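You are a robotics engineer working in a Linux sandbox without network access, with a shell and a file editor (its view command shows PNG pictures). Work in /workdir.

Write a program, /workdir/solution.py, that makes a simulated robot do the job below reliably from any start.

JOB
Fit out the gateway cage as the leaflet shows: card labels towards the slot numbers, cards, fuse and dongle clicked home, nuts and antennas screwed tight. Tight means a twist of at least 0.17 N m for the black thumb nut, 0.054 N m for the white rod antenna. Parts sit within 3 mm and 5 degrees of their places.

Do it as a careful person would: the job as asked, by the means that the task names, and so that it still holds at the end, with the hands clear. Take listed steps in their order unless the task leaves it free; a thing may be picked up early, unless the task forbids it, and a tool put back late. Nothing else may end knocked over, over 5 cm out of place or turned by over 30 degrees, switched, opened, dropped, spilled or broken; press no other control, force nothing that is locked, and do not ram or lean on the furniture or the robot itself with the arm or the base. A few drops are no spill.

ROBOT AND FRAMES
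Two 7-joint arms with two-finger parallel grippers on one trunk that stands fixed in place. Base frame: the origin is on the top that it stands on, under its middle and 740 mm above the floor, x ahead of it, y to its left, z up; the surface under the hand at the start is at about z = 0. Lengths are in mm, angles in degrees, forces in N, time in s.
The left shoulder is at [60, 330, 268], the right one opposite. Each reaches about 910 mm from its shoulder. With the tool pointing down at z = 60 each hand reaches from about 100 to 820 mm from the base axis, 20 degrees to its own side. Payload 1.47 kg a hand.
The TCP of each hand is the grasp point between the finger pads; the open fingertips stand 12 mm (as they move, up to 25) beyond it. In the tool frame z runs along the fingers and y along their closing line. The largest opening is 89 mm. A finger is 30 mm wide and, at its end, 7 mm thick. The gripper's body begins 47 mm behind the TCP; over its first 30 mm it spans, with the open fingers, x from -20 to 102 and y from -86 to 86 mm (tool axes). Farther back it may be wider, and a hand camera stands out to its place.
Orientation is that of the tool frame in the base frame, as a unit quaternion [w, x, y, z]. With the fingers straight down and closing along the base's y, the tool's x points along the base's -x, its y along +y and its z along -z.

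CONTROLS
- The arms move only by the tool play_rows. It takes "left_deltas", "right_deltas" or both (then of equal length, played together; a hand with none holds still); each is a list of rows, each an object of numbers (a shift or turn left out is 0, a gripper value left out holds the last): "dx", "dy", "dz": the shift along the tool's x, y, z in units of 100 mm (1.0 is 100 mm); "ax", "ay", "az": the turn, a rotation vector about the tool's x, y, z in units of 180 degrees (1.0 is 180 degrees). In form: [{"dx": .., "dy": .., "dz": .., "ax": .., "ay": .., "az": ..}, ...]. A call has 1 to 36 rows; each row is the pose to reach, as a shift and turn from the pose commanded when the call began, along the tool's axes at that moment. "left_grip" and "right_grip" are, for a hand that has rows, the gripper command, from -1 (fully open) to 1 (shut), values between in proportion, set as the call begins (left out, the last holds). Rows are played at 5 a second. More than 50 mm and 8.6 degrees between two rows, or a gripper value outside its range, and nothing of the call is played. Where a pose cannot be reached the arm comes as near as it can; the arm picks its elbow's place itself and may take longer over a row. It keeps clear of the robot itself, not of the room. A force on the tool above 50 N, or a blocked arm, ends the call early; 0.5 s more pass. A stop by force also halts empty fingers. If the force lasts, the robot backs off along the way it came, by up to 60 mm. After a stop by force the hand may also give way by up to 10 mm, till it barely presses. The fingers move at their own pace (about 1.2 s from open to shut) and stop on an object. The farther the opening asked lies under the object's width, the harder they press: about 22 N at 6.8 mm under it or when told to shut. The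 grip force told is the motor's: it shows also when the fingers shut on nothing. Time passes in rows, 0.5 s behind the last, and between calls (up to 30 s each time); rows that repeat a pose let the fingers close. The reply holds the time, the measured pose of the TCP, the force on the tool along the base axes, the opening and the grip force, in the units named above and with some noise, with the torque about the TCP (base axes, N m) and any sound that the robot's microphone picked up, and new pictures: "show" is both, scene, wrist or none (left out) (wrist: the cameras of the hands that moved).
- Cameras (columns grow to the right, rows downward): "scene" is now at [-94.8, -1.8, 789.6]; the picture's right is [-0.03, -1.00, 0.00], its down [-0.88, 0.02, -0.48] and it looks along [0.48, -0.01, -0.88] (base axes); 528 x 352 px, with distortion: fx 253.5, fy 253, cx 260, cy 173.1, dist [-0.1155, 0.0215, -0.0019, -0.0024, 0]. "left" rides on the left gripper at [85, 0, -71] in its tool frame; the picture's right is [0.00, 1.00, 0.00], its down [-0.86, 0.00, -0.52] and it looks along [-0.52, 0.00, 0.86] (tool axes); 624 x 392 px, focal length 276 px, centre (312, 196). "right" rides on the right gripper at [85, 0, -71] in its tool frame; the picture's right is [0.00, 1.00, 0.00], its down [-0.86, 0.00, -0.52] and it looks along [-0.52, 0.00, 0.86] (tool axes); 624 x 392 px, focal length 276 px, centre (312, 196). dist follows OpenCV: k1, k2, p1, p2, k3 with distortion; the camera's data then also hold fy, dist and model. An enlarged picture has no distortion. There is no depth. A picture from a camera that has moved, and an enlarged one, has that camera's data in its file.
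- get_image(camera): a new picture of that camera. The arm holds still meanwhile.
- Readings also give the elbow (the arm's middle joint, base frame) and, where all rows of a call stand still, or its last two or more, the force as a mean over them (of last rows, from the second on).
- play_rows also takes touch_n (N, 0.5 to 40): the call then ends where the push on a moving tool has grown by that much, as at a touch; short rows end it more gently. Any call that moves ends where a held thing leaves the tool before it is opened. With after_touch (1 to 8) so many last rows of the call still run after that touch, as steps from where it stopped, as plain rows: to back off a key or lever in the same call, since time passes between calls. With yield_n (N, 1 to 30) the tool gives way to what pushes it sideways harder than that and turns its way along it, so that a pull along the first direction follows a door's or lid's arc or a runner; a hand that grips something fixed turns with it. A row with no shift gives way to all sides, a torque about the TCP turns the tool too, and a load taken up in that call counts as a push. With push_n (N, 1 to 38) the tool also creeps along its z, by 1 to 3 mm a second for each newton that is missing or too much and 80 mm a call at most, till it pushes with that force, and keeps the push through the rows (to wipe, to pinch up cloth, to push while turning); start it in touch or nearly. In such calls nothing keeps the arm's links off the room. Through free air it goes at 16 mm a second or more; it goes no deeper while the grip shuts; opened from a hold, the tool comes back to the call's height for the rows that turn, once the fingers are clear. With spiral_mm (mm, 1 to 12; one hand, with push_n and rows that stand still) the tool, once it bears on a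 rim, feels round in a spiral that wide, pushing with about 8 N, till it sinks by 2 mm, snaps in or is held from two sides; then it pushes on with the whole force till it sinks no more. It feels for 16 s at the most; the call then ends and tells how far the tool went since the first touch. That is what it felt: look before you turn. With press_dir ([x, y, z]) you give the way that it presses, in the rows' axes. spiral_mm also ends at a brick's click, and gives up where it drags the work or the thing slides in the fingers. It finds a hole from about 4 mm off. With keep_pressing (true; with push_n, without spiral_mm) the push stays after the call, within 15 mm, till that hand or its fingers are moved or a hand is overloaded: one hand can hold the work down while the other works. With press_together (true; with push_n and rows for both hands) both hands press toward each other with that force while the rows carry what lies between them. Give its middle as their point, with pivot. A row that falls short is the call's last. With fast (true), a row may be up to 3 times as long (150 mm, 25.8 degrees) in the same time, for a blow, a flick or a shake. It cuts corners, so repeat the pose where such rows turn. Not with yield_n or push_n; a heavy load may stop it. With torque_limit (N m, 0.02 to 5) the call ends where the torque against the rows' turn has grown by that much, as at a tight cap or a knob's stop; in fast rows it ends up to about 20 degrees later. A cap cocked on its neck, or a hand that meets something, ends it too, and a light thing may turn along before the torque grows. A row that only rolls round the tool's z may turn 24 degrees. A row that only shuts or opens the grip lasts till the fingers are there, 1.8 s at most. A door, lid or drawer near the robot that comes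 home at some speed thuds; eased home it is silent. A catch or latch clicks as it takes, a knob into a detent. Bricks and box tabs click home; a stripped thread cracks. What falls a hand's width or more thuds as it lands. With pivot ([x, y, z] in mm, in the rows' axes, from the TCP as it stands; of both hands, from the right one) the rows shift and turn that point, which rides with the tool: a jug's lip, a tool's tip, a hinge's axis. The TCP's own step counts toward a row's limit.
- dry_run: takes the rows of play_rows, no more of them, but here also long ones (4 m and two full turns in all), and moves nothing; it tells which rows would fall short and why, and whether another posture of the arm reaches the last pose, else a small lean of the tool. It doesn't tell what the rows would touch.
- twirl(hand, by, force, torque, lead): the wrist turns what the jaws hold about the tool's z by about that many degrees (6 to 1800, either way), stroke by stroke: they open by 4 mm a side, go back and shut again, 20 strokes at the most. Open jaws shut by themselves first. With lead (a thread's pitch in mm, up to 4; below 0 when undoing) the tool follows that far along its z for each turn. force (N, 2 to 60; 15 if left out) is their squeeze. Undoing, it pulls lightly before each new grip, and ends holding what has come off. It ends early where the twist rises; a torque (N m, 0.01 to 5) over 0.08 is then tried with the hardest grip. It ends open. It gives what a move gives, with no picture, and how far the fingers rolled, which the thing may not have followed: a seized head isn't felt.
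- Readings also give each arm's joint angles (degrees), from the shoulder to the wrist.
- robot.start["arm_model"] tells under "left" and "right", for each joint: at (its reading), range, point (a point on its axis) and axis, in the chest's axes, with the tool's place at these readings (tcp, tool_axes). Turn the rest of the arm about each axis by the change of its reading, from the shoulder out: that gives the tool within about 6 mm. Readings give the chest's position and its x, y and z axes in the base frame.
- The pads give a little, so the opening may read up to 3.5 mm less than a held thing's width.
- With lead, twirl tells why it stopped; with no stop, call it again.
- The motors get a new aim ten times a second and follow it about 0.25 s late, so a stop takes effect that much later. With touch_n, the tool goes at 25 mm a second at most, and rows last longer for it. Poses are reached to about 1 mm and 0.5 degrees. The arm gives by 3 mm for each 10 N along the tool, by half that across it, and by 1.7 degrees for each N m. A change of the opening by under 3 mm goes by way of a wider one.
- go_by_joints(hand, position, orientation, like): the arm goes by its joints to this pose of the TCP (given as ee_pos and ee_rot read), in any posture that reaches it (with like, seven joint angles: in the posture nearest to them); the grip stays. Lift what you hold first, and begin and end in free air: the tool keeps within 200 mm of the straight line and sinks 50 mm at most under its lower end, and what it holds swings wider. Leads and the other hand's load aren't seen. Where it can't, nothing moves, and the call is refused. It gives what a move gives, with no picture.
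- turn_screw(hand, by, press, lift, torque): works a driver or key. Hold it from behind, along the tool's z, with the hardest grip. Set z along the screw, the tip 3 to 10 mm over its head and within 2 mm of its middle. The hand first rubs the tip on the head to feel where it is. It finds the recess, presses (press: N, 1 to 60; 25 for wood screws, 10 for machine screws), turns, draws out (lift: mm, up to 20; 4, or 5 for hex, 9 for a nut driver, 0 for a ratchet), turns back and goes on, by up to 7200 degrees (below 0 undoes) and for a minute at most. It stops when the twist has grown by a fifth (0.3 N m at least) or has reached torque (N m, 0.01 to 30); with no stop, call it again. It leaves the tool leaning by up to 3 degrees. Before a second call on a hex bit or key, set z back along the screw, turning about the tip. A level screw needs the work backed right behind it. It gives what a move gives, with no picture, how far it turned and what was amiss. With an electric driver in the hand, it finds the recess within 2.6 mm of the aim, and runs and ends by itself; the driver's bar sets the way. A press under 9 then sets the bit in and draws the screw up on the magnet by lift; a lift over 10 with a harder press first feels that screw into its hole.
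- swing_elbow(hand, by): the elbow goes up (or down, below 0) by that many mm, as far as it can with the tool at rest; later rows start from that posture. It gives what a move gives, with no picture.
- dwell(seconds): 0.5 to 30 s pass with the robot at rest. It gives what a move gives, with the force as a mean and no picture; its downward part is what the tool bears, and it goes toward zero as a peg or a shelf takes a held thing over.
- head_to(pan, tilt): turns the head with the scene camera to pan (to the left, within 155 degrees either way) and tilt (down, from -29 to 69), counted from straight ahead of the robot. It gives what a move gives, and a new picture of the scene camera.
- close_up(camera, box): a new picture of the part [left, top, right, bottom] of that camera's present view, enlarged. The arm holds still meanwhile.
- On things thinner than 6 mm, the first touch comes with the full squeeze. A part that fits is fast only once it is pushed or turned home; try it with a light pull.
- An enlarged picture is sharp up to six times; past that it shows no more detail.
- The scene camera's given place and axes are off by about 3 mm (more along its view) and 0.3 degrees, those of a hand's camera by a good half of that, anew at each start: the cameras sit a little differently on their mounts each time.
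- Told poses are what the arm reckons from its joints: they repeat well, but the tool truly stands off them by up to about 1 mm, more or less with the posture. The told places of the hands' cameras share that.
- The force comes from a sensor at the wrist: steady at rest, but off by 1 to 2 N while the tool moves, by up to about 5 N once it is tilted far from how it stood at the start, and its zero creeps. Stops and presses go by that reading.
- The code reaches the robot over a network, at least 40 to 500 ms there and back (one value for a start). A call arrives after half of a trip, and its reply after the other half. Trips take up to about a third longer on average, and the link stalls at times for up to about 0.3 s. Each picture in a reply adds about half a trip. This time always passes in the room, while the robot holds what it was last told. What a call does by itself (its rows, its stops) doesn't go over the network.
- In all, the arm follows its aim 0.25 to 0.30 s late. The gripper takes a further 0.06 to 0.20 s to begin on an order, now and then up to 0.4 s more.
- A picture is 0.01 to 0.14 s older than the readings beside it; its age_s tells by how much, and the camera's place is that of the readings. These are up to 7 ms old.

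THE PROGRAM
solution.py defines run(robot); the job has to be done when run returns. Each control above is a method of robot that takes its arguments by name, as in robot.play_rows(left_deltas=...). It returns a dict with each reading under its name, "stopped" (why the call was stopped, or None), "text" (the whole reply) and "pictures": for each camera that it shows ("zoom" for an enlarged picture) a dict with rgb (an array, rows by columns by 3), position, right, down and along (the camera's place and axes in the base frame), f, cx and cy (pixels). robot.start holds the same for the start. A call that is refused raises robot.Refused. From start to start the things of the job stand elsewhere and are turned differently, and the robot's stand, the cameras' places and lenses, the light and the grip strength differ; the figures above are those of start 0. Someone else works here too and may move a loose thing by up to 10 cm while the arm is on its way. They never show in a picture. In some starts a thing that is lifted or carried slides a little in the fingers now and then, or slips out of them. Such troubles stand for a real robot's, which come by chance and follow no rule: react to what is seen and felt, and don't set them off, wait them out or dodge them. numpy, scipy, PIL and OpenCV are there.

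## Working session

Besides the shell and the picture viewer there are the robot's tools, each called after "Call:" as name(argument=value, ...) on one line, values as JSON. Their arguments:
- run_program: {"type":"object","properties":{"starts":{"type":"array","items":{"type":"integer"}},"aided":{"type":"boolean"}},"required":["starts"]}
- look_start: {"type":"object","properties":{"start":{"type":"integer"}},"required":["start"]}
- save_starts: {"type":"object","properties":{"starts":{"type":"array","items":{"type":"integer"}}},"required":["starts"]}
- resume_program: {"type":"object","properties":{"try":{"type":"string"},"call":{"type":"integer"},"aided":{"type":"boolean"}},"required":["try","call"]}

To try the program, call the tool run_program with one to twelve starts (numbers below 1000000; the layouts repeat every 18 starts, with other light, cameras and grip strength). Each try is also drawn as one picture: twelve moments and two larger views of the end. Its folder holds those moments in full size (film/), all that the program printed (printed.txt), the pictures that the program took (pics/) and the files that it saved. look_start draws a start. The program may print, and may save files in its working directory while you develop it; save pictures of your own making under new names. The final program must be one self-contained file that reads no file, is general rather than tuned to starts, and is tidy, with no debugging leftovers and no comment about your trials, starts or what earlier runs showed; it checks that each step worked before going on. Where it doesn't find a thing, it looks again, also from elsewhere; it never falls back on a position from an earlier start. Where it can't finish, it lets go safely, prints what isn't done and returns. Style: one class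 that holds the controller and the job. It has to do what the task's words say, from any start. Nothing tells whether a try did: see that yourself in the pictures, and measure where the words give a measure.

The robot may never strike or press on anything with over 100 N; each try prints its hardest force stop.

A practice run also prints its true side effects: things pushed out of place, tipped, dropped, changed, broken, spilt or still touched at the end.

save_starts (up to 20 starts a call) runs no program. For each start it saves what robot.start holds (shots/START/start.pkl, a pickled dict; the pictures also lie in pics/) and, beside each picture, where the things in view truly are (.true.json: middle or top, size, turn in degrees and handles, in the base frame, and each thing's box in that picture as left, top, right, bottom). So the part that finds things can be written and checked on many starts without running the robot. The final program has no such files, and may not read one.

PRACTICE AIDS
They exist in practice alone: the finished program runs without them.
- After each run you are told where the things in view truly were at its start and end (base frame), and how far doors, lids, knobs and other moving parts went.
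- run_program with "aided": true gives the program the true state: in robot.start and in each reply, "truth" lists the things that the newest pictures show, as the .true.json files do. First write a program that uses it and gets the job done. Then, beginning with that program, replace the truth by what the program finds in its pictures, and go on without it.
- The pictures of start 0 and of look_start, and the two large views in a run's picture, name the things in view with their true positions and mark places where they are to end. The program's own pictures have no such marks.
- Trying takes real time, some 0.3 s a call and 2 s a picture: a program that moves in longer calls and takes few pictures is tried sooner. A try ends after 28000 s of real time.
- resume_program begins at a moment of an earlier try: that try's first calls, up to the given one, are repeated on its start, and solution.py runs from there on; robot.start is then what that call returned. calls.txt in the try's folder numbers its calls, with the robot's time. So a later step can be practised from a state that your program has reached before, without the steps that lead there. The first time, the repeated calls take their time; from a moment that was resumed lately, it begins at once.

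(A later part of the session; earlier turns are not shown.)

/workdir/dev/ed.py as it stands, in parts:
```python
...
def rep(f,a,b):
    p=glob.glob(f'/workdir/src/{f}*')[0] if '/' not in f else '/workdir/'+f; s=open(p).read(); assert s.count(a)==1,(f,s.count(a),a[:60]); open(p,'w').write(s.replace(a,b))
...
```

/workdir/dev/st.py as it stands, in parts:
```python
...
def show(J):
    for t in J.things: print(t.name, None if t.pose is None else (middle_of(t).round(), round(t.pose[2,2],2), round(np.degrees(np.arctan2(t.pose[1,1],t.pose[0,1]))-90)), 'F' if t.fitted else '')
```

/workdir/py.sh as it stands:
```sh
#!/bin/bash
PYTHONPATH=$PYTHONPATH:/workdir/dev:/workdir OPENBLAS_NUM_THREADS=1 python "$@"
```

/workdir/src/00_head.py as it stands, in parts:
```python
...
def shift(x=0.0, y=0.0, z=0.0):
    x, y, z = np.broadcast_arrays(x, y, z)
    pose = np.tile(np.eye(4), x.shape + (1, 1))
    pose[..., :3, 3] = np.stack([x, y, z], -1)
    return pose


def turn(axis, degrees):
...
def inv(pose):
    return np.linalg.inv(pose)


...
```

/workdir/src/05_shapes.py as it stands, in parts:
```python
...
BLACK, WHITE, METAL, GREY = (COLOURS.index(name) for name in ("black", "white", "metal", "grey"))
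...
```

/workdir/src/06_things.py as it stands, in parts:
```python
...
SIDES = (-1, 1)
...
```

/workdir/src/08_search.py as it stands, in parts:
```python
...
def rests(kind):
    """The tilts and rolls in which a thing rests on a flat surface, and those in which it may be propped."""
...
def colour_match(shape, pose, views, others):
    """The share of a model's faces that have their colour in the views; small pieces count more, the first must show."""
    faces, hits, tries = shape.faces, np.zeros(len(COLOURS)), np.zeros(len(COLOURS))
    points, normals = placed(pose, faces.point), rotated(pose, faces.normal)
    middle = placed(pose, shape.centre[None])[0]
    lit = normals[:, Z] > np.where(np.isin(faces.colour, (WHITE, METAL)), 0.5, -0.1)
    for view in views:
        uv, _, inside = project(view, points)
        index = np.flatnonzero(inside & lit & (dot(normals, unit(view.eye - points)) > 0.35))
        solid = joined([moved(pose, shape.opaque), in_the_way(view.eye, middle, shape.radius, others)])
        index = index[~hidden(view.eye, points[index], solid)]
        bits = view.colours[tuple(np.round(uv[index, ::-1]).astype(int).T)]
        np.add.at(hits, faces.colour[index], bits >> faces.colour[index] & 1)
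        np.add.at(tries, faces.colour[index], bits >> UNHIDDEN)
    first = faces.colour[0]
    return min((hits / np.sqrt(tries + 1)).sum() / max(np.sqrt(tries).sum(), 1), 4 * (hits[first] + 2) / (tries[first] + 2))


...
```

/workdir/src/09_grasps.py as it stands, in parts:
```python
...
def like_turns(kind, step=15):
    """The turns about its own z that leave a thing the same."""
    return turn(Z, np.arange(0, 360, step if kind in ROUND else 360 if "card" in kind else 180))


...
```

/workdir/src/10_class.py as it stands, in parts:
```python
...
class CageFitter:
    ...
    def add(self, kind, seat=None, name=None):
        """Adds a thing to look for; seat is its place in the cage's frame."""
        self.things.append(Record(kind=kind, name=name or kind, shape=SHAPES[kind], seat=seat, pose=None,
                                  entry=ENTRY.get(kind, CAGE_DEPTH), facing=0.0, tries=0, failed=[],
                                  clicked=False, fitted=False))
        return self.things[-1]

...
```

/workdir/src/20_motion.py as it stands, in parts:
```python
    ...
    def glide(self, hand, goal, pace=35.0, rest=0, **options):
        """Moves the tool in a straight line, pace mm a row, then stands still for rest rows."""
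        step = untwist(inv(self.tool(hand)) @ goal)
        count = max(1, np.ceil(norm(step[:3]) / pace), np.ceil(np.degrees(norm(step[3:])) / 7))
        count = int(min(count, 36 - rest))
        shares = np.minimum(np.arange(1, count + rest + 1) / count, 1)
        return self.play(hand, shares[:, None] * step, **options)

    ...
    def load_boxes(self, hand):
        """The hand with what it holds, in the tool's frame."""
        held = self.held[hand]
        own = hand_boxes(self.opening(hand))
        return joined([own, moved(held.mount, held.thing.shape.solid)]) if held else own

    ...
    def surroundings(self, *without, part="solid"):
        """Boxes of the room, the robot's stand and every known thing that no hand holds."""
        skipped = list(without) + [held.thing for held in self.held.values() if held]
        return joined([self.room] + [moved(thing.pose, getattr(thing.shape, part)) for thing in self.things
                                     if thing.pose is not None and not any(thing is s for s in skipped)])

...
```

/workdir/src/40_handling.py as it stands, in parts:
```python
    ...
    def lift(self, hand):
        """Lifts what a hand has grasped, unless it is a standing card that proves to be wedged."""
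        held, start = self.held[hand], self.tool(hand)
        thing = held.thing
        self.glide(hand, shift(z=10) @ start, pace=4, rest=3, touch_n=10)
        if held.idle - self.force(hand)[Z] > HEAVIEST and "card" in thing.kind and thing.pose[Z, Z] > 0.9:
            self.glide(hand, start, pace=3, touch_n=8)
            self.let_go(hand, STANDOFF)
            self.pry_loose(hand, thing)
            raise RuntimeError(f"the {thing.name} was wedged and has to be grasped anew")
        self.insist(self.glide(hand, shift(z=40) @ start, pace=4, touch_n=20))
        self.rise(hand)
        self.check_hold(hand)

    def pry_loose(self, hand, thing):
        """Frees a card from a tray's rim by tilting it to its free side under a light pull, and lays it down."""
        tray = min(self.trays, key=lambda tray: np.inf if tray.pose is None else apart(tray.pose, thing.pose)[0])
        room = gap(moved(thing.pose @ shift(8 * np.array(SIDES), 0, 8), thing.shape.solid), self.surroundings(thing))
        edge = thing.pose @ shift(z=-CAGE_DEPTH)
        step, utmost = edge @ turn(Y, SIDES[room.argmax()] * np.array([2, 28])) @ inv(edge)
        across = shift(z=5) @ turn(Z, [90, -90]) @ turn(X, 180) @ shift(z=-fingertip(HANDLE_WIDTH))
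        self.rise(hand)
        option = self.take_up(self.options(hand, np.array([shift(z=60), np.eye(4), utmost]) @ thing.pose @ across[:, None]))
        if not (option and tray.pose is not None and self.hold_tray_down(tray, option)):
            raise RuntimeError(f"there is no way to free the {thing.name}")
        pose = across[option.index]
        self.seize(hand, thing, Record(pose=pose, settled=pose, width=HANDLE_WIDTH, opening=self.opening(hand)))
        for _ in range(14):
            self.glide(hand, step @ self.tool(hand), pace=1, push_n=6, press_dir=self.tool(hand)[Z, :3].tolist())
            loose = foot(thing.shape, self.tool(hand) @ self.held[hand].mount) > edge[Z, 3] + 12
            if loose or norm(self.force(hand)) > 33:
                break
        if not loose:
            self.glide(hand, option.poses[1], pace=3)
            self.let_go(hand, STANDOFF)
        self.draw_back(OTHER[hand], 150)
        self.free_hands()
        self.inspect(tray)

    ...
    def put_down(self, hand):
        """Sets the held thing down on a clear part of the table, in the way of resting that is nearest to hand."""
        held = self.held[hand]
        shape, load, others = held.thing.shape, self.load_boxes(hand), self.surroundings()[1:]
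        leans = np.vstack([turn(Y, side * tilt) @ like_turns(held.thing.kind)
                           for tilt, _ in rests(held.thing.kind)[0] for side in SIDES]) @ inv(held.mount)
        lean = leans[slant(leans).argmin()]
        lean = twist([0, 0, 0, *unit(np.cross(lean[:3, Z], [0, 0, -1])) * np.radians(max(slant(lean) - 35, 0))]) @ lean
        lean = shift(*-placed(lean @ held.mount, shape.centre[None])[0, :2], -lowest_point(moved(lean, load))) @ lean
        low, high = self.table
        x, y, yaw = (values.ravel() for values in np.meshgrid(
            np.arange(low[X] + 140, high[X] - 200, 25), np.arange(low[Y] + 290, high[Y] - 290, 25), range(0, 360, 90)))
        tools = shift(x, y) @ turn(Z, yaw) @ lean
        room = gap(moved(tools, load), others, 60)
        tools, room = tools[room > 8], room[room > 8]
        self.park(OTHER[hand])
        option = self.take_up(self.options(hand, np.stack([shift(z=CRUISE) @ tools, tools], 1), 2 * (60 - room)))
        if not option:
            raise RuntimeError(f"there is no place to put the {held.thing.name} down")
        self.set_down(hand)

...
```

```bash
cd /workdir && cat src/06_things.py && sed -n 1,40p src/05_shapes.py && cat dev/ed.py && cat mk.py
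```

```text
SLOTS = -51.0 + 24 * np.arange(7)
CAGE_TOP = 78.0
STUDS = ((-114.5, -47.0), (114.5, -47.0))
SOCKET_Y = 40.0
SIDES = (-1, 1)
GUIDES = [(-111.5, -104), (-64.2, -54.1), (96.1, 111.5)] + [(x + 3.1, x + 20.9) for x in SLOTS[:-1]]
CAGE = model(4, *[block("metal", (s * 111.5, s * 118.3), 61.5, (2.9, CAGE_TOP)) for s in SIDES],
             *[block("metal", 111.5, (s * 50.6, s * 58.2), (2.9, CAGE_TOP)) for s in SIDES],
             *[rod("metal", 2.4, (CAGE_TOP, 101.6), *stud) for stud in STUDS],
             block("metal", 111.5, 61.1, (1.5, 2.9)), block("green", (-64.9, 106.9), 44.6, (9, 10.4)),
             *[block("red", span, (s * 46.3, s * 50.6), (77.9, CAGE_TOP), solid=False)
               for s in SIDES for span in GUIDES],
             *[block("white", (x + s * 1.55, x + s * 4.25), 38.8, (16.5, 16.6), solid=False)
               for s in SIDES for x in SLOTS])


def card(colour, board, *fittings):
    """A card; its origin is the middle of the underside of its plate, its label is towards -y."""
    return model(2, block(colour, 11.5, 55.9, (0, 2.4)), block(colour, 6.2, 15, (0, 20), rounded=2),
                 block(board, 0.8, 50, (-68.1, 0)), block("gold", (0.85, 0.9), 35.7, (-67.7, -62), solid=False),
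                 *fittings)


AERIAL_SOCKET = (rod("gold", 4.8, (2.4, 5.5), y=SOCKET_Y), rod("gold", 2.8, (4, 10.8), y=SOCKET_Y),
                 rod("gold", 1.9, (11, 12.5), y=SOCKET_Y))
SHAPES = {
    "cage": CAGE,
    "tray": model(6, *[block("grey", (s * 117.5, s * 120), 125, (0, 9)) for s in SIDES],
                  *[block("grey", 120, (s * 122.5, s * 125), (0, 9)) for s in SIDES],
                  block("grey", 117.5, 122.5, (0, 4)),
                  *[block("grey", 93.3, wall, (4, 34)) for wall in ((-2, 5.7), (98.7, 106.5))]),
    "fan": model(2, block("metal", 11.5, 56, (0, 2.4)), block("metal", 6.1, 15, (0, 19.8), rounded=2),
                 block("black", 10.6, 49.9, (-68, 0))),
    "filter": model(2, block("white", 4.6, 15, (-4, 20), rounded=1.5), block("white", 4.6, 50, (-68, -0.5))),
    "red card": card("red", "green", rod("black", 6.9, (2.4, 12.3), y=SOCKET_Y)),
    "green card": card("green", "green", *[rod("white", 1.65, (2.4, 3), x, y, solid=False)
                                           for x in (-4, 4) for y in (28, 36, 44)]),
    "yellow card": card("yellow", "olive", *AERIAL_SOCKET),
    "black card": card("black", "blue", block("white", 4.6, (SOCKET_Y - 8.3, SOCKET_Y + 8.3), (2.4, 11.5))),
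    "blue card": card("blue", "blue", block("white", 8, (32, 46), (2.4, 3.4))),
    "orange card": card("orange", "olive", *AERIAL_SOCKET),
    "lock bar": model(2, block("metal", 121.7, 7.2, (0, 8.6)),
                      *[rod("metal", 2.7, (8.5, 8.6), x, solid=False) for x, _ in STUDS]),
    "nut": model(1.5, rod("black", 11.85, (5, 18)), rod("black", 3.3, (17.9, 18), solid=False), rod("black", 7.3, (0, 5))),
    "fuse": model(1.5, rod("brown", 7, (11.1, 32.8)), rod("brown", 6, (33, 34)), rod("metal", 3, (0.4, 11))),
    "dongle": model(1.5, block("purple", 4.5, 9, (9.2, 44), rounded=1.5), block("metal", 2.3, 6, (0, 9.2))),
    "antenna": model(1.5, rod("white", 6.3, (10, 61.8)), rod("white", 5, (62, 64)), rod("gold", 6.3, (0.6, 10))),
}
LEAFLET = model(8, block("white", (0, 308), 210, (-3, 0)), block(None, (60, 308), 210, (-40, -3)))
LEAFLET_SLOPE = 54.0
ROUND = ("nut", "fuse", "antenna")
LEVEL = ("cage", "tray")
UNLATCHED = ("fan", "filter", "lock bar")
SMALL = ("dongle",) + ROUND
TIGHT = {"nut": 0.17, "antenna": 0.054}
PITCH = {"nut": 0.8, "antenna": 0.7}
# How high over its seat a part first meets it; cards, fan and filter have the depth of the cage.
ENTRY = {"lock bar": 21.2, "nut": 12.6, "fuse": 10.0, "dongle": 9.1, "antenna": 7.0}
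CAGE_DEPTH = 68.1
HANDLE_WIDTH = 12.4

# ---------------------------------------------------------------- models of the things

# Ranges of hue, saturation and brightness.
PALETTE = {"red": (-14, 13, 0.33, 1, 25, 300), "orange": (15, 34, 0.4, 1, 45, 300), "brown": (14, 34, 0.22, 1, 30, 215),
           "yellow": (39, 62, 0.45, 1, 50, 300), "gold": (26, 72, 0.27, 1, 50, 300),
           "olive": (28, 64, 0.11, 0.75, 20, 185), "green": (100, 158, 0.18, 1, 15, 300),
           "blue": (205.5, 228, 0.38, 1, 30, 300), "purple": (248, 290, 0.22, 1, 25, 300),
           "black": (-30, 330, 0, 1, 0, 55), "white": (-30, 330, 0, 0.14, 168, 400),
           "metal": (-30, 330, 0, 0.14, 145, 400), "grey": (-30, 330, 0, 0.14, 40, 175)}
COLOURS = list(PALETTE)
BLACK, WHITE, METAL, GREY = (COLOURS.index(name) for name in ("black", "white", "metal", "grey"))
IN_A_ROD = ((0.7, 0.7, 1), (0.93, 0.36, 1), (0.36, 0.93, 1))


def block(colour, x, y, z, rounded=0.0, solid=True):
    """A box; a single number stands for a span as far to both sides."""
    spans = np.array([(-s, s) if np.isscalar(s) else sorted(s) for s in (x, y, z)], float)
    return Record(colour=colour, spans=spans, rounded=rounded, solid=solid, rod=False)


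def rod(colour, radius, z, x=0.0, y=0.0, solid=True):
    """A cylinder along z."""
    spans = np.array([(x - radius, x + radius), (y - radius, y + radius), z], float)
    return Record(colour=colour, spans=spans, rounded=0.0, solid=solid, rod=True)


def spread(half, step):
    count = int(2 * half / step + 0.41)
    return half * (2 * np.arange(count) + 1 - count) / max(count, 1)


def piece_edges(piece, step):
    """Points along a piece's edges: place, direction, both face normals, radius of rounding."""
    centre, half, axes = piece.spans.mean(1), np.diff(piece.spans)[:, 0] / 2, np.eye(3)
    if piece.rod:
        for angle in spread(np.pi, min(step / round(half[X] + 0.21), 0.8)):
            radial = np.array([np.cos(angle), np.sin(angle), 0])
            for end in (axes[Z], -axes[Z])[:1 + (half[Z] > 1.2)]:
                yield centre + half[X] * radial + half[Z] * end, np.cross(end, radial), end, radial, 0.0
import glob
def rep(f,a,b):
    p=glob.glob(f'/workdir/src/{f}*')[0] if '/' not in f else '/workdir/'+f; s=open(p).read(); assert s.count(a)==1,(f,s.count(a),a[:60]); open(p,'w').write(s.replace(a,b))
def fn(f,name,new):
    """replace a whole def"""
    import re
    p=glob.glob(f'/workdir/src/{f}*')[0]; s=open(p).read()
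    m=re.search(r'^( *)def %s\(.*?(?=\n\n+\1[^ \n]|\n\n\n|\Z)'%name,s,re.S|re.M); assert m,name
    open(p,'w').write(s[:m.start()]+new.strip('\n')+(s[m.end():] or '\n'))
import glob,sys
s=''.join(open(f).read() for f in sorted(glob.glob('/workdir/src/*.py')))
if 'final' not in sys.argv:
    s=s.replace('import functools','import os; os.environ["OPENBLAS_NUM_THREADS"]="1"\nimport functools',1)+open('/workdir/dev/debug.py').read()
    if len(sys.argv)>1 and sys.argv[1]!='-': s=s.replace('RESUME = None','RESUME = %r'%('/workdir/'+sys.argv[1]))
    if len(sys.argv)>2: s=s.replace('EXP = None','EXP = %r'%open(sys.argv[2]).read())
open('/workdir/solution.py','w').write(s); compile(s,'solution.py','exec'); print(len(s.split('\n')),'lines')
```

```bash
cd /workdir && cat src/20_motion.py | sed -n 1,130p
```

```text
    # ------------------------------------------------------------ controller

    def call(self, control, **arguments):
        """Calls a control, keeps its readings and notices when a held thing clicks or is gone."""
        reply = getattr(self.robot, control)(**arguments)
        self.state = {**self.state, **reply}
        for hand, held in self.held.items():
            if held and "snap" in str(reply.get("heard")):
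                held.thing.clicked = True
            if held and self.opening(hand) < EMPTY:
                self.held[hand], thing = None, held.thing
                fall = shift(z=-np.arange(0, 400, 2)) @ self.tool(hand) @ held.mount
                thing.pose = fall[np.argmax(gap(moved(fall, thing.shape.opaque), self.surroundings(thing)) < -1)]
                raise RuntimeError(f"the {thing.name} slipped out of the fingers")
        return reply

    def tool(self, hand):
        w, x, y, z = self.state[hand + "_ee_rot"]
        pose = shift(*self.state[hand + "_ee_pos"])
        pose[:3, :3] = Rotation.from_quat([x, y, z, w]).as_matrix()
        return pose

    def joints(self, hand):
        return np.array(self.state[hand + "_joint angles"], float)

    def opening(self, hand):
        return float(np.clip(self.state[hand + "_gripper_width"], 0, WIDE_OPEN))

    def force(self, hand):
        return np.array(self.state[hand + "_wrist_force"], float)

    def play(self, hand, steps, opening=None, **options):
        """Plays steps (shift, rotation vector in radians) from the commanded pose."""
        scale = [100, 100, 100, np.pi, np.pi, np.pi]
        options[hand + "_deltas"] = [dict(zip(("dx", "dy", "dz", "ax", "ay", "az"), step.tolist()))
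                                     for step in np.asarray(steps) / scale]
        if opening is not None:
            options[hand + "_grip"] = float(np.clip(1 - 2 * opening / WIDE_OPEN, -1, 1))
        return self.call("play_rows", **options)

    def glide(self, hand, goal, pace=35.0, rest=0, **options):
        """Moves the tool in a straight line, pace mm a row, then stands still for rest rows."""
        step = untwist(inv(self.tool(hand)) @ goal)
        count = max(1, np.ceil(norm(step[:3]) / pace), np.ceil(np.degrees(norm(step[3:])) / 7))
        count = int(min(count, 36 - rest))
        shares = np.minimum(np.arange(1, count + rest + 1) / count, 1)
        return self.play(hand, shares[:, None] * step, **options)

    def settle(self, hand, goal):
        """Takes out what is left of the way to a pose in free air."""
        for _ in range(2):
            if max(apart(self.tool(hand), goal)) > 0.6:
                self.glide(hand, self.tool(hand) @ twist(0.7 * untwist(inv(self.tool(hand)) @ goal)), rest=1, touch_n=6)

    def insist(self, reply):
        if reply["stopped"]:
            raise RuntimeError(f"a move was stopped: {reply['stopped']}")

    def grip(self, hand, opening):
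        return self.play(hand, np.zeros((2, 6)), opening)

    # ------------------------------------------------------------ arm postures and paths

    def link_poses(self, hand, joints):
        """Poses of the seven links and of the tool."""
        arm = self.arms[hand]
        pose, poses = shift(*arm.shoulder), []
        for i, axis in enumerate(JOINT_AXES):
            pose = pose @ shift(*JOINT_OFFSETS[i]) @ turn(axis, arm.signs[i] * joints[..., i])
            poses.append(pose)
        return poses + [pose @ FLANGE_TO_TCP]

    def postures(self, hand, goals):
        """Joint angles and their strain for tool poses, for several elbow places and both ways of the wrist."""
        arm = self.arms[hand]
        swivel = np.radians([0, *np.outer([15, 35, 60, 90, 20, 30, 42, 55, 70, 85], SIDES).flat])
        flip = np.repeat([1, -1], [9, 12])
        flange = (goals @ inv(FLANGE_TO_TCP))[..., None, :3, :]
        upper, fore, (out, _, up) = JOINT_OFFSETS[2] + JOINT_OFFSETS[3], JOINT_OFFSETS[4], JOINT_OFFSETS[6]
        straight = np.arctan2(upper[X], upper[Z]) - np.arctan2(fore[X], fore[Z])
        hub = flange[..., 3] - up * flange[..., Z] - arm.shoulder + np.zeros((len(swivel), 3))
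        wrist = hub
        for _ in range(12):
            bend = (dot(wrist, wrist) - upper @ upper - fore @ fore) / (2 * norm(upper) * norm(fore))
            q4 = np.arccos(np.clip(bend, -1, 1)) + straight
            ahead = upper[X] + fore[X] * np.cos(q4) + fore[Z] * np.sin(q4)
            above = upper[Z] - fore[X] * np.sin(q4) + fore[Z] * np.cos(q4)
            level = wrist[..., X] ** 2 + wrist[..., Y] ** 2 - (ahead * np.sin(swivel)) ** 2
            radius = np.sqrt(np.maximum(level, 0))
            q1 = np.arctan2(wrist[..., Y], wrist[..., X]) - np.arctan2(ahead * np.sin(swivel), radius)
            q2 = np.arctan2(radius, wrist[..., Z]) - np.arctan2(ahead * np.cos(swivel), above)
            rows = [flange[..., i, :3] for i in (X, Y, Z)]
            for axis, angle in zip(JOINT_AXES, (q1, q2, swivel, q4)):
                i, j, cos, sin = (axis + 1) % 3, (axis + 2) % 3, np.cos(angle)[..., None], np.sin(angle)[..., None]
                rows[i], rows[j] = cos * rows[i] + sin * rows[j], cos * rows[j] - sin * rows[i]
            q7 = np.arctan2(flip * rows[Z][..., Y], -flip * rows[Z][..., X])
            offset = np.cos(q7)[..., None] * flange[..., X] - np.sin(q7)[..., None] * flange[..., Y]
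            miss = hub - out * offset - wrist
            wrist = wrist + 0.8 * miss
        q5 = np.arctan2(flip * rows[Y][..., Z], flip * rows[X][..., Z])
        q6 = flip * np.arccos(np.clip(rows[Z][..., Z], -1, 1))
        joints = np.degrees(np.stack(np.broadcast_arrays(q1, q2, swivel, q4, q5, q6, q7), -1)) * arm.signs
        joints = (joints + 180) % 360 - 180
        spare = np.minimum(joints - arm.limits[:, 0], arm.limits[:, 1] - joints).min(-1)
        strain = (20 * swivel ** 2 + 0.02 * np.maximum(35 - spare, 0) ** 2 + 2 * q5 ** 2
                  + 0.03 * np.maximum(joints[..., 3] - 140, 0) ** 2
                  + 150 * np.maximum(0.6 - abs(np.sin(q6)), 0) ** 2)
        usable = ((norm(miss) < 1) & (level > 60 ** 2) & (spare > 7) & (abs(np.sin(q6)) > 0.25)
                  & (abs(joints[..., 0]) < 150) & (joints[..., 3] > 40))
        return joints, np.where(usable, strain, np.inf)

    def load_boxes(self, hand):
        """The hand with what it holds, in the tool's frame."""
        held = self.held[hand]
        own = hand_boxes(self.opening(hand))
        return joined([own, moved(held.mount, held.thing.shape.solid)]) if held else own

    def arm_boxes(self, hand, joints=None, load=None):
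        """Boxes of the links and of the loaded hand, as they stand now unless told otherwise."""
        poses = self.link_poses(hand, self.joints(hand) if joints is None else joints)
        return (joined([moved(pose, link) for pose, link in zip(poses, LINKS[hand])]),
                moved(poses[-1], self.load_boxes(hand) if load is None else load))

    def surroundings(self, *without, part="solid"):
        """Boxes of the room, the robot's stand and every known thing that no hand holds."""
        skipped = list(without) + [held.thing for held in self.held.values() if held]
        return joined([self.room] + [moved(thing.pose, getattr(thing.shape, part)) for thing in self.things
                                     if thing.pose is not None and not any(thing is s for s in skipped)])
```

```bash
cd /workdir && ./py.sh - <<'E'
from ed import *
rep('10','clicked=False, fitted=False))','lifted=False, clicked=False, fitted=False))')
rep('40','''        thing = held.thing
        self.glide(hand, shift(z=10) @ start''','''        thing, held.thing.lifted = held.thing, True
        self.glide(hand, shift(z=10) @ start''')
rep('08','''    first = faces.colour[0]
    return min((hits / np.sqrt(tries + 1)).sum() / max(np.sqrt(tries).sum(), 1), 4 * (hits[first] + 2) / (tries[first] + 2))''','''    share, main = (hits / np.sqrt(tries + 1)).sum() / max(np.sqrt(tries).sum(), 1), faces.colour[0]
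    return share if main in (WHITE, METAL, GREY) else min(share, 4 * (hits[main] + 2) / (tries[main] + 2))''')
rep('08','small pieces count more, the first must show.','small pieces count more, the main one must show.')
rep('40','for tilt, _ in rests(held.thing.kind)[0] for side in SIDES]) @ inv(held.mount)','for tilt, _ in rests(kind)[0] if tilt or "card" not in kind for side in SIDES]) @ inv(held.mount)')
rep('40','''        shape, load, others = held.thing.shape, self.load_boxes(hand), self.surroundings()[1:]
        leans = np.vstack([turn(Y, side * tilt) @ like_turns(held.thing.kind)''','''        kind, shape, load, others = held.thing.kind, held.thing.shape, self.load_boxes(hand), self.surroundings()[1:]
        leans = np.vstack([turn(Y, side * tilt) @ like_turns(kind)''')
rep('40','for _ in range(14):','for _ in range(17):')
rep('40','np.array([2, 28])','np.array([2, 34])')
E
sed -n 130,251p src/20_motion.py; cat dev/debug.py
```

```text
    def leeway(self, hand, joints, load, obstacles):
        """Room to spare for the links and for the loaded hand in each posture."""
        links, tool = self.arm_boxes(hand, joints, load)
        for_links = np.minimum(gap(links[:, 2:], obstacles), gap(links[:, 7:], links[:, :3]) + 10) - 12
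        return for_links, np.minimum(gap(tool, obstacles), gap(tool, links[:, :7]) - 5)

    def airspace(self, hand, other_joints=None):
        """What an arm keeps clear of on its way: the room, the other arm and all that may stand on the table."""
        return joined([self.surroundings(), CLUTTER, *self.arm_boxes(OTHER[hand], other_joints)])

    def options(self, hand, chains, penalty=0.0, load=None, obstacles=None, most=1500):
        """Yields, best first, the chains of tool poses that the arm can follow in one posture.

        The hand has to be in free air at a chain's first pose, the links at all of them.
        Unless obstacles are given, the other arm is taken to be parked.
        """
        load = self.load_boxes(hand) if load is None else load
        obstacles = self.airspace(hand, PARKED[OTHER[hand]]) if obstacles is None else obstacles
        joints, strain = self.postures(hand, chains)
        for k in range(1, chains.shape[1]):
            steps = sum(abs(joints[:, k - 1, :, None, i] - joints[:, k, None, :, i]) for i in (0, 2, 4, 6))
            rows, nearest = np.arange(len(chains))[:, None], (steps + strain[:, k, None]).argmin(-1)
            joints[:, k], strain[:, k] = joints[rows, k, nearest], strain[rows, k, nearest]
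        way = abs(joints[:, 0] - self.joints(hand)).max(-1)
        cost = strain.max(1) + 0.04 * way + np.reshape(penalty, (-1, 1))
        cost[(abs(np.diff(joints, axis=1)) > 70).any((1, 3))] = np.inf
        order = np.argsort(cost, axis=None)[:min(np.isfinite(cost).sum(), most)]
        for first in range(0, len(order), 30):
            chain, branch = np.unravel_index(order[first:first + 30], cost.shape)
            tried = joints[chain, :, branch]
            for_links, for_hand = (room.reshape(tried.shape[:2]) for room in
                                   self.leeway(hand, tried.reshape(-1, 7), load, obstacles))
            for k in np.flatnonzero((for_links.min(1) > 0) & (for_hand[:, 0] > 5)):
                yield Record(hand=hand, index=chain[k], poses=chains[chain[k]], joints=tried[k],
                             cost=cost[chain[k], branch[k]])

    def route(self, hand, goal):
        """Postures on a free way to the goal posture, each reached by plain joint motion, or None."""
        start, load, obstacles = self.joints(hand), self.load_boxes(hand), self.airspace(hand)
        ends = np.array([start, goal])
        ends_links, ends_hand = self.leeway(hand, ends, load, obstacles)

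        def free(a, b):
            joints = np.linspace(a, b, int(abs(a - b).max() / 3) + 3)
            path = self.link_poses(hand, joints)[-1][:, :3, 3]
            if (norm(path - np.linspace(path[0], path[-1], len(path))).max() > 180
                    or path[:, Z].min() < min(path[0, Z], path[-1, Z]) - 40):
                return False
            for_links, for_hand = self.leeway(hand, joints, load, obstacles)
            from_ends = abs(joints[:, None] - ends).max(-1)
            return ((for_links > np.minimum((ends_links - 4 + 0.1 * from_ends).min(1), 0)).all()
                    and (for_hand > np.minimum((np.minimum(ends_hand - 3, 6) + 0.3 * from_ends).min(1), 20)).all())

        if free(start, goal):
            return [goal]
        lifted, strain = self.postures(hand, shift(z=np.array([50, 110, 180]))[:, None] @ self.link_poses(hand, ends)[-1])
        nearest = np.argmin(abs(lifted - ends[:, None]).sum(-1) + strain, -1)
        lifted = np.take_along_axis(lifted, nearest[..., None, None], 2).reshape(-1, 7)
        line = np.linspace(start, goal, 5)
        raised = np.vstack([line + share * (PARKED[hand] - line) * [0, 1, 1, 1, 1, 1, 0] for share in (0.15, 0.35, 0.7)])
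        blends = self.random.dirichlet([1, 1, 0.8], 40) @ np.array([start, goal, PARKED[hand]])
        blends[10:] += self.random.normal(0, 15, (30, 7))
        limits = self.arms[hand].limits + [6, -6]
        nodes = np.vstack([ends, np.clip(np.vstack([lifted, raised, PARKED[hand], blends]), *limits.T)])
        usable = np.minimum(*self.leeway(hand, nodes, load, obstacles)) > 2
        nodes = nodes[usable | (np.arange(len(nodes)) < 2)]
        lengths, checked = norm(nodes[:, None] - nodes) + 40, set()
        for _ in range(500):
            before = dijkstra(lengths, indices=0, return_predecessors=True)[1]
            if before[1] < 0:
                break
            path = [1]
            while path[0]:
                path.insert(0, before[path[0]])
            for leg in zip(path, path[1:]):
                if leg not in checked and not free(*nodes[list(leg)]):
                    lengths[leg] = lengths[leg[::-1]] = np.inf
                    break
                checked.add(leg)
            else:
                return list(nodes[path[1:]])
        return None

    def travel(self, hand, goal, tries=3):
        """Brings the arm into a posture through free air; tells whether there was a way."""
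        route = self.route(hand, goal)
        try:
            for joints in route or []:
                pose = self.link_poses(hand, joints)[-1]
                x, y, z, w = Rotation.from_matrix(pose[:3, :3]).as_quat().tolist()
                self.insist(self.call("go_by_joints", hand=hand, position=pose[:3, 3].tolist(),
                                      orientation=[w, x, y, z], like=joints.tolist()))
        except self.robot.Refused:
            between = self.random.dirichlet([4, 2, 1]) @ np.array([self.joints(hand), goal, PARKED[hand]])
            if tries and min(self.leeway(hand, between[None], self.load_boxes(hand), self.airspace(hand))) > 10:
                self.travel(hand, between, 0)
            return tries > 0 and self.travel(hand, goal, tries - 1)
        return route is not None

    def take_up(self, options):
        """Travels to the start of the best of the options that there is a way to, and gives it, or None."""
        for option in itertools.islice(options, 0, 40, 8):
            if self.travel(option.hand, option.joints[0]):
                return option
        return None

    def park(self, hand):
        """Takes an arm out of the way, the other one first if that blocks it."""
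        def retire(arm):
            self.rise(arm)
            return self.travel(arm, np.append(PARKED[arm][:6], np.clip(self.joints(arm)[6], -60, 60)))

        parked = abs(self.joints(hand) - PARKED[hand])[:6].max() < 8
        if not (parked or retire(hand) or retire(OTHER[hand]) and retire(hand)):
            raise RuntimeError(f"the {hand} arm can't get out of the way")

    def rise(self, hand):
        """Lifts the hand and its load straight up, over all that stands on the table."""
        missing = CRUISE - lowest_point(moved(self.tool(hand), self.load_boxes(hand)))
        if missing > 12:
            self.insist(self.glide(hand, shift(z=missing) @ self.tool(hand), pace=15))


# ======== development only
import os, pickle, time, traceback
cv2.setNumThreads(1)
np.set_printoptions(precision=1, suppress=True, linewidth=200)
DEG = np.array([1, 1, 1, 57.3, 57.3, 57.3])
def _overlay(v, shape, pose, others):
    im = (255 * (v.rgb / 255.) ** .8).astype(np.uint8)
    i, P, m = outline(shape, pose, v.eye, joined([others, v.blockers]))
    for u in project(v, placed(pose, P))[0]:
        if abs(u).max() < 3000: cv2.circle(im, (int(u[0] * 16), int(u[1] * 16)), 12, (255, 0, 255), -1, cv2.LINE_AA, 4)
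    return im
class Debug(CageFitter):
    n = 0
    def log(s, *a):
        with open('log.txt', 'a') as f: print(s.n, '%.0f' % s.state['time'], *a, file=f)
    def say(s, t):
        s.log('SAY', t)
        if str(t).startswith(('not done', 'the cage is fitted')): print(str(t)[:60])
    def call(s, control, **k):
        s.n += 1
        try: r = super().call(control, **k)
        except s.robot.Refused as e: s.log('REFUSED', control, np.round(k.get('like', 0)), str(e)[:40]); raise
        h = k.get('hand') or ('left' if 'left_deltas' in k else 'right' if 'right_deltas' in k else None)
        extra = [l for l in r['text'].split('\n') if l and not l.startswith(('time', 'left_', 'right_', 'chest', 'head', 'left joints allow', 'right joints allow')) and l != r['stopped']]
        if h:
            a = {x: y for x, y in k.items() if x not in ('hand', 'position', 'orientation', 'like', 'press_dir') and 'deltas' not in x}
            d = np.array(list(k[h + '_deltas'][-1].values())) * [100, 100, 100, 180, 180, 180] if control == 'play_rows' else s.joints(h).round()
            s.log(' .', control[:4], h[0], d, a, '@', s.tool(h)[:3, 3], 'F', s.force(h), 'w', s.state[h + '_gripper_width'], s.state[h + '_finger_force'], 'Tz', s.state[h + '_torque'][2], '|', (r['stopped'] or '').split('; the comm')[0].replace('the force on the tool changed by as much as was asked', 'TOUCH').replace('stopped in ', ''), extra or '')
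        if TORQUE and control == 'twirl' and 'torque asked' in str(r['stopped']) and s.now.name in ('nut 2', 'antenna of slot 7'):
            def T(d, **k):
                q = CageFitter.call(s, 'play_rows', show='wrist', **{h + '_deltas': [{'az': d / 180}] * 3}, **k); s.n += 1
                near = [t for t in q['truth'] if s.now.kind in t['name'] and norm(np.array(t['centre'][:2]) - s.tool(h)[:2, 3]) < 10]
                return '%.0f:%s:%.2f%s' % (np.degrees(np.arctan2(s.tool(h)[1, 0], s.tool(h)[0, 0])), near[0]['yaw'] if near else '?', q[h + '_torque'][2], q.get('heard', ''))
            curve = [T(0), T(0, **{h + '_grip': 1})] + [T(2) for i in range(12)]
            s.log('CURVE', s.now.name, *curve)
        elif any('ound' in l for l in extra): s.log(' .', control, extra)
        return r
    def view_of(s, shot):
        v = super().view_of(shot); v.rgb = shot.picture['rgb']; v.gains = s.arms[shot.hand].gains; return v
    def event(s, tag, thing, views, **k):
        V = [dict(png=cv2.imencode('.png', v.rgb)[1], f=v.f, cx=v.centre[0] + .5, cy=v.centre[1] + .5, pose=v.pose, gains=v.gains, blockers=v.blockers) for v in views]
        os.makedirs('ev', exist_ok=True)
        pickle.dump(dict(kind=thing.kind, views=V, others=s.surroundings(thing, part='opaque'), **k), open('ev/%04d_%s%d.pkl' % (s.n, tag, len(V)), 'wb'))
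    def draw(s, tag, views, thing, pose):
        os.makedirs('dbg', exist_ok=True)
        if views: cv2.imwrite('dbg/%04d_%s_%s.jpg' % (s.n, tag, thing.kind[:3]), np.hstack([_overlay(v, thing.shape, pose, s.surroundings(thing, part='opaque')) for v in views[-3:]])[..., ::-1])
    def judge(s, thing, views, slack, scales):
        f = thing.facing; r = super().judge(thing, views, slack, scales)
        if thing.kind != 'cage' or r.score < .55: s.event('J', thing, views, prior=thing.pose, pose=r.pose, slack=slack, scales=scales)
        s.log('JUDGE', thing.name, len(views), 'merit %.2f score %.2f n %d' % (r.merit, r.score, r.total), 'at', placed(r.pose, thing.shape.centre[None])[0], 'up %.2f' % r.pose[2, 2], 'fc %.0f' % thing.facing, 'moved', untwist(inv(thing.pose) @ r.pose) * DEG)
        s.draw('j%d' % len(views), views, thing, r.pose); return r
    def check_hold(s, hand):
        held = s.held[hand]; m = held.mount
        try: super().check_hold(hand)
        finally:
          if hasattr(held, 'view') and s.held[hand]:
            s.event('H', held.thing, [held.view], prior=s.tool(hand) @ m, pose=s.tool(hand) @ held.mount, tool=s.tool(hand), width=held.width)
            r = fit(held.thing.shape, s.tool(hand) @ held.mount, evidence(held.thing.shape, [held.view]), s.surroundings(part='opaque'), (.001,) * 6, (.2,), 1500)
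            s.log('HOLD', held.thing.name, 'score %.2f n %d fc %.0f' % (r.score, r.total, held.thing.facing), untwist(shift(z=-16) @ held.mount @ inv(m) @ shift(z=16)) * DEG); s.draw('hold', [held.view], held.thing, r.pose)
    def calibrate(s, hand):
        super().calibrate(hand); s.log('CAL', hand, (untwist(s.arms[hand].camera_error) * DEG * 10), s.cage.pose[:3, 3])
    def dump(s):
        d = {k: v for k, v in vars(s).items() if k not in ('robot', 'state') and not callable(v)}
        d['start0'] = s.robot.start; d['st'] = {k: v for k, v in s.state.items() if k != 'pictures'}
        pickle.dump(d, open('state%04d.pkl' % s.n, 'wb')); s.log('DUMP cpu %.0f' % time.process_time())
    def fit_part(s, thing):
        s.now = thing; s.dump(); s.log('PART', thing.name); return super().fit_part(thing)
    def press(s, hand, force, **k):
        r = super().press(hand, force, **k); s.off(hand); return r
    def lower(s, hand, height, **k):
        r = super().lower(hand, height, **k); s.off(hand); return r
    def off(s, h):
        t = s.held[h].thing; t.pose = s.tool(h) @ s.held[h].mount
        s.log('  OFF', untwist(inv(s.nearest_seat(t)) @ t.pose) * DEG)
    def pick_options(s, thing):
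        o = super().pick_options(thing)
        s.log('PICK', thing.name, len(o), *([o[0].hand, 'cost %.0f' % o[0].cost, 'w', o[0].grasp.width, o[0].grasp.opening, (o[0].grasp.pose @ shift(z=fingertip(o[0].grasp.width)))[:3, 3], o[0].grasp.pose[:3, 2], o[0].joints[1]] if o else []))
        return o
RESUME = None
TORQUE = False
EXP = None
def run(robot):
    if RESUME:
        d = pickle.load(open(RESUME, 'rb')); now = dict(robot.start); robot.start.update(d.pop('start0'))
        job = Debug(robot); job.state = {**d.pop('st'), **now}; vars(job).update(d)
        job.take_stock = lambda: None
        fresh = Debug(robot)
        for t, u in zip(job.things, fresh.things): vars(t).update({**vars(u), **{k: v for k, v in vars(t).items() if k not in ('seat', 'entry') and (k != 'shape' or t.kind == 'cage')}})
    else: job = Debug(robot)
    try: exec(EXP, {**globals(), 'job': job, 's': job}) if EXP else job.work()
    except BaseException: job.log(traceback.format_exc()); print(traceback.format_exc()[-300:])
    job.dump()
```

```bash
cd /workdir && ./py.sh - <<'E'
from ed import *
rep('40','for _ in range(17):','for _ in range(16):')
rep('40','np.array([2, 34])','np.array([2, 30])')
E
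python mk.py && cat dev/mock2.py | head -60; df -h /workdir | tail -1; du -sh runs
```

```text
2034 lines
"""kinematic check of the planning with true poses"""
import sys,os,pickle,time
sys.path.insert(0,'/workdir')
from solution import *
class Mock:
    class Refused(Exception): pass
    def __init__(s,n): s.start=pickle.load(open(f'/workdir/shots/{n}/start.pkl','rb'))
    def go_by_joints(s,hand,position,orientation,like):
        return {hand+'_ee_pos':position,hand+'_ee_rot':orientation,hand+'_joint angles':like,'stopped':None}
RM=pickle.load(open('/workdir/data/room.pkl','rb'))
import solution
def setup(n):
    J=CageFitter(Mock(n)); lo,hi,L=RM[n]
    solution.table_corners=lambda p:np.array([lo,hi]); solution.leaflet_pose=lambda *a:L; solution.straightened=lambda p:p
    J.robot.head_to=lambda **k:{'pictures':{'scene':0}}; J.size_up_room()
    G=pickle.load(open(f'/workdir/data/gt{n}.pkl','rb'))
    for t in J.things:
        for i,g in enumerate(G):
            if g[0]==t.kind: t.pose=G.pop(i)[1]; break
    ox,oy=round((lo[0]+50)/50)*50,round((lo[1]+756)/50)*50
    J.trays[0].pose=shift(356+ox,225+oy)@turn(Z,-90);J.trays[1].pose=shift(356+ox,-345+oy)@turn(Z,-90)
    b=J.steps[9]; b.pose=shift(z=11.5)@levelled(b.pose)
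    return J
def put(J,h,q):
    p=J.link_poses(h,q)[-1]; J.state.update(J.robot.go_by_joints(h,p[:3,3],np.roll(Rotation.from_matrix(p[:3,:3]).as_quat(),1),q))
def plan_all(J,n):
    out=[]; t0=time.time()
    for t in J.steps:
        if t.pose is None: continue
        try:
            O=J.pick_options(t)
            for o in O[:80:8]:
                J.park(OTHER[o.hand]); J.state[o.hand+'_gripper_width']=o.grasp.opening
                if J.travel(o.hand,o.joints[0]): break
            else: raise RuntimeError('NOPICK%d'%(len(O)))
            h=o.hand; put(J,h,o.joints[2]); J.held[h]=Record(thing=t,mount=inv(o.grasp.settled),width=o.grasp.width); J.state[h+'_gripper_width']=o.grasp.width; tag=h[0]+'%.0f'%o.cost+'f'*int(o.joints[1][5]<0)
            if not J.ready_to_fit(h):
                for a,b,g in itertools.islice(J.meetings(h),0,20,5):
                    J.state[b.hand+'_gripper_width']=g.opening
                    if J.travel(h,a.joints[0]) and J.travel(b.hand,b.joints[0]): break
                else: raise RuntimeError('NOMEET '+tag)
                put(J,h,a.joints[1]);put(J,b.hand,b.joints[1]);J.held[h]=None;J.held[b.hand]=Record(thing=t,mount=inv(g.pose),width=g.width);J.park(h);h=b.hand;tag+='>%.0f'%(a.cost+b.cost)
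            elif slant(o.grasp.pose)>1: tag+='/%.0f'%slant(o.grasp.pose)
            J.rise=lambda h:0; J.carry_over(h)
            if t.kind in TIGHT:
                J.held[h]=None; t.pose=J.seat_of(t)@shift(z=4); O=J.pick_options(t); tag+='T'+(O[0].hand[0]+'%.0f'%O[0].cost if O else '!!')
        except RuntimeError as e: tag='!!%s %s'%(e,middle_of(t).round())
        out.append(t.kind[:3]+':'+tag); J.held=dict.fromkeys(HANDS); t.pose=None; t.fitted=True; J.cage.shape=combined(J.cage.shape,t.shape,t.seat)
    print(n,' '.join(out),'t%.0f'%(time.time()-t0),flush=True)
if __name__=='__main__':
  for n in map(int,sys.argv[1:]): plan_all(setup(n),n)
/dev/vda        252G   12G   70G  14% /
8.5G	runs
```

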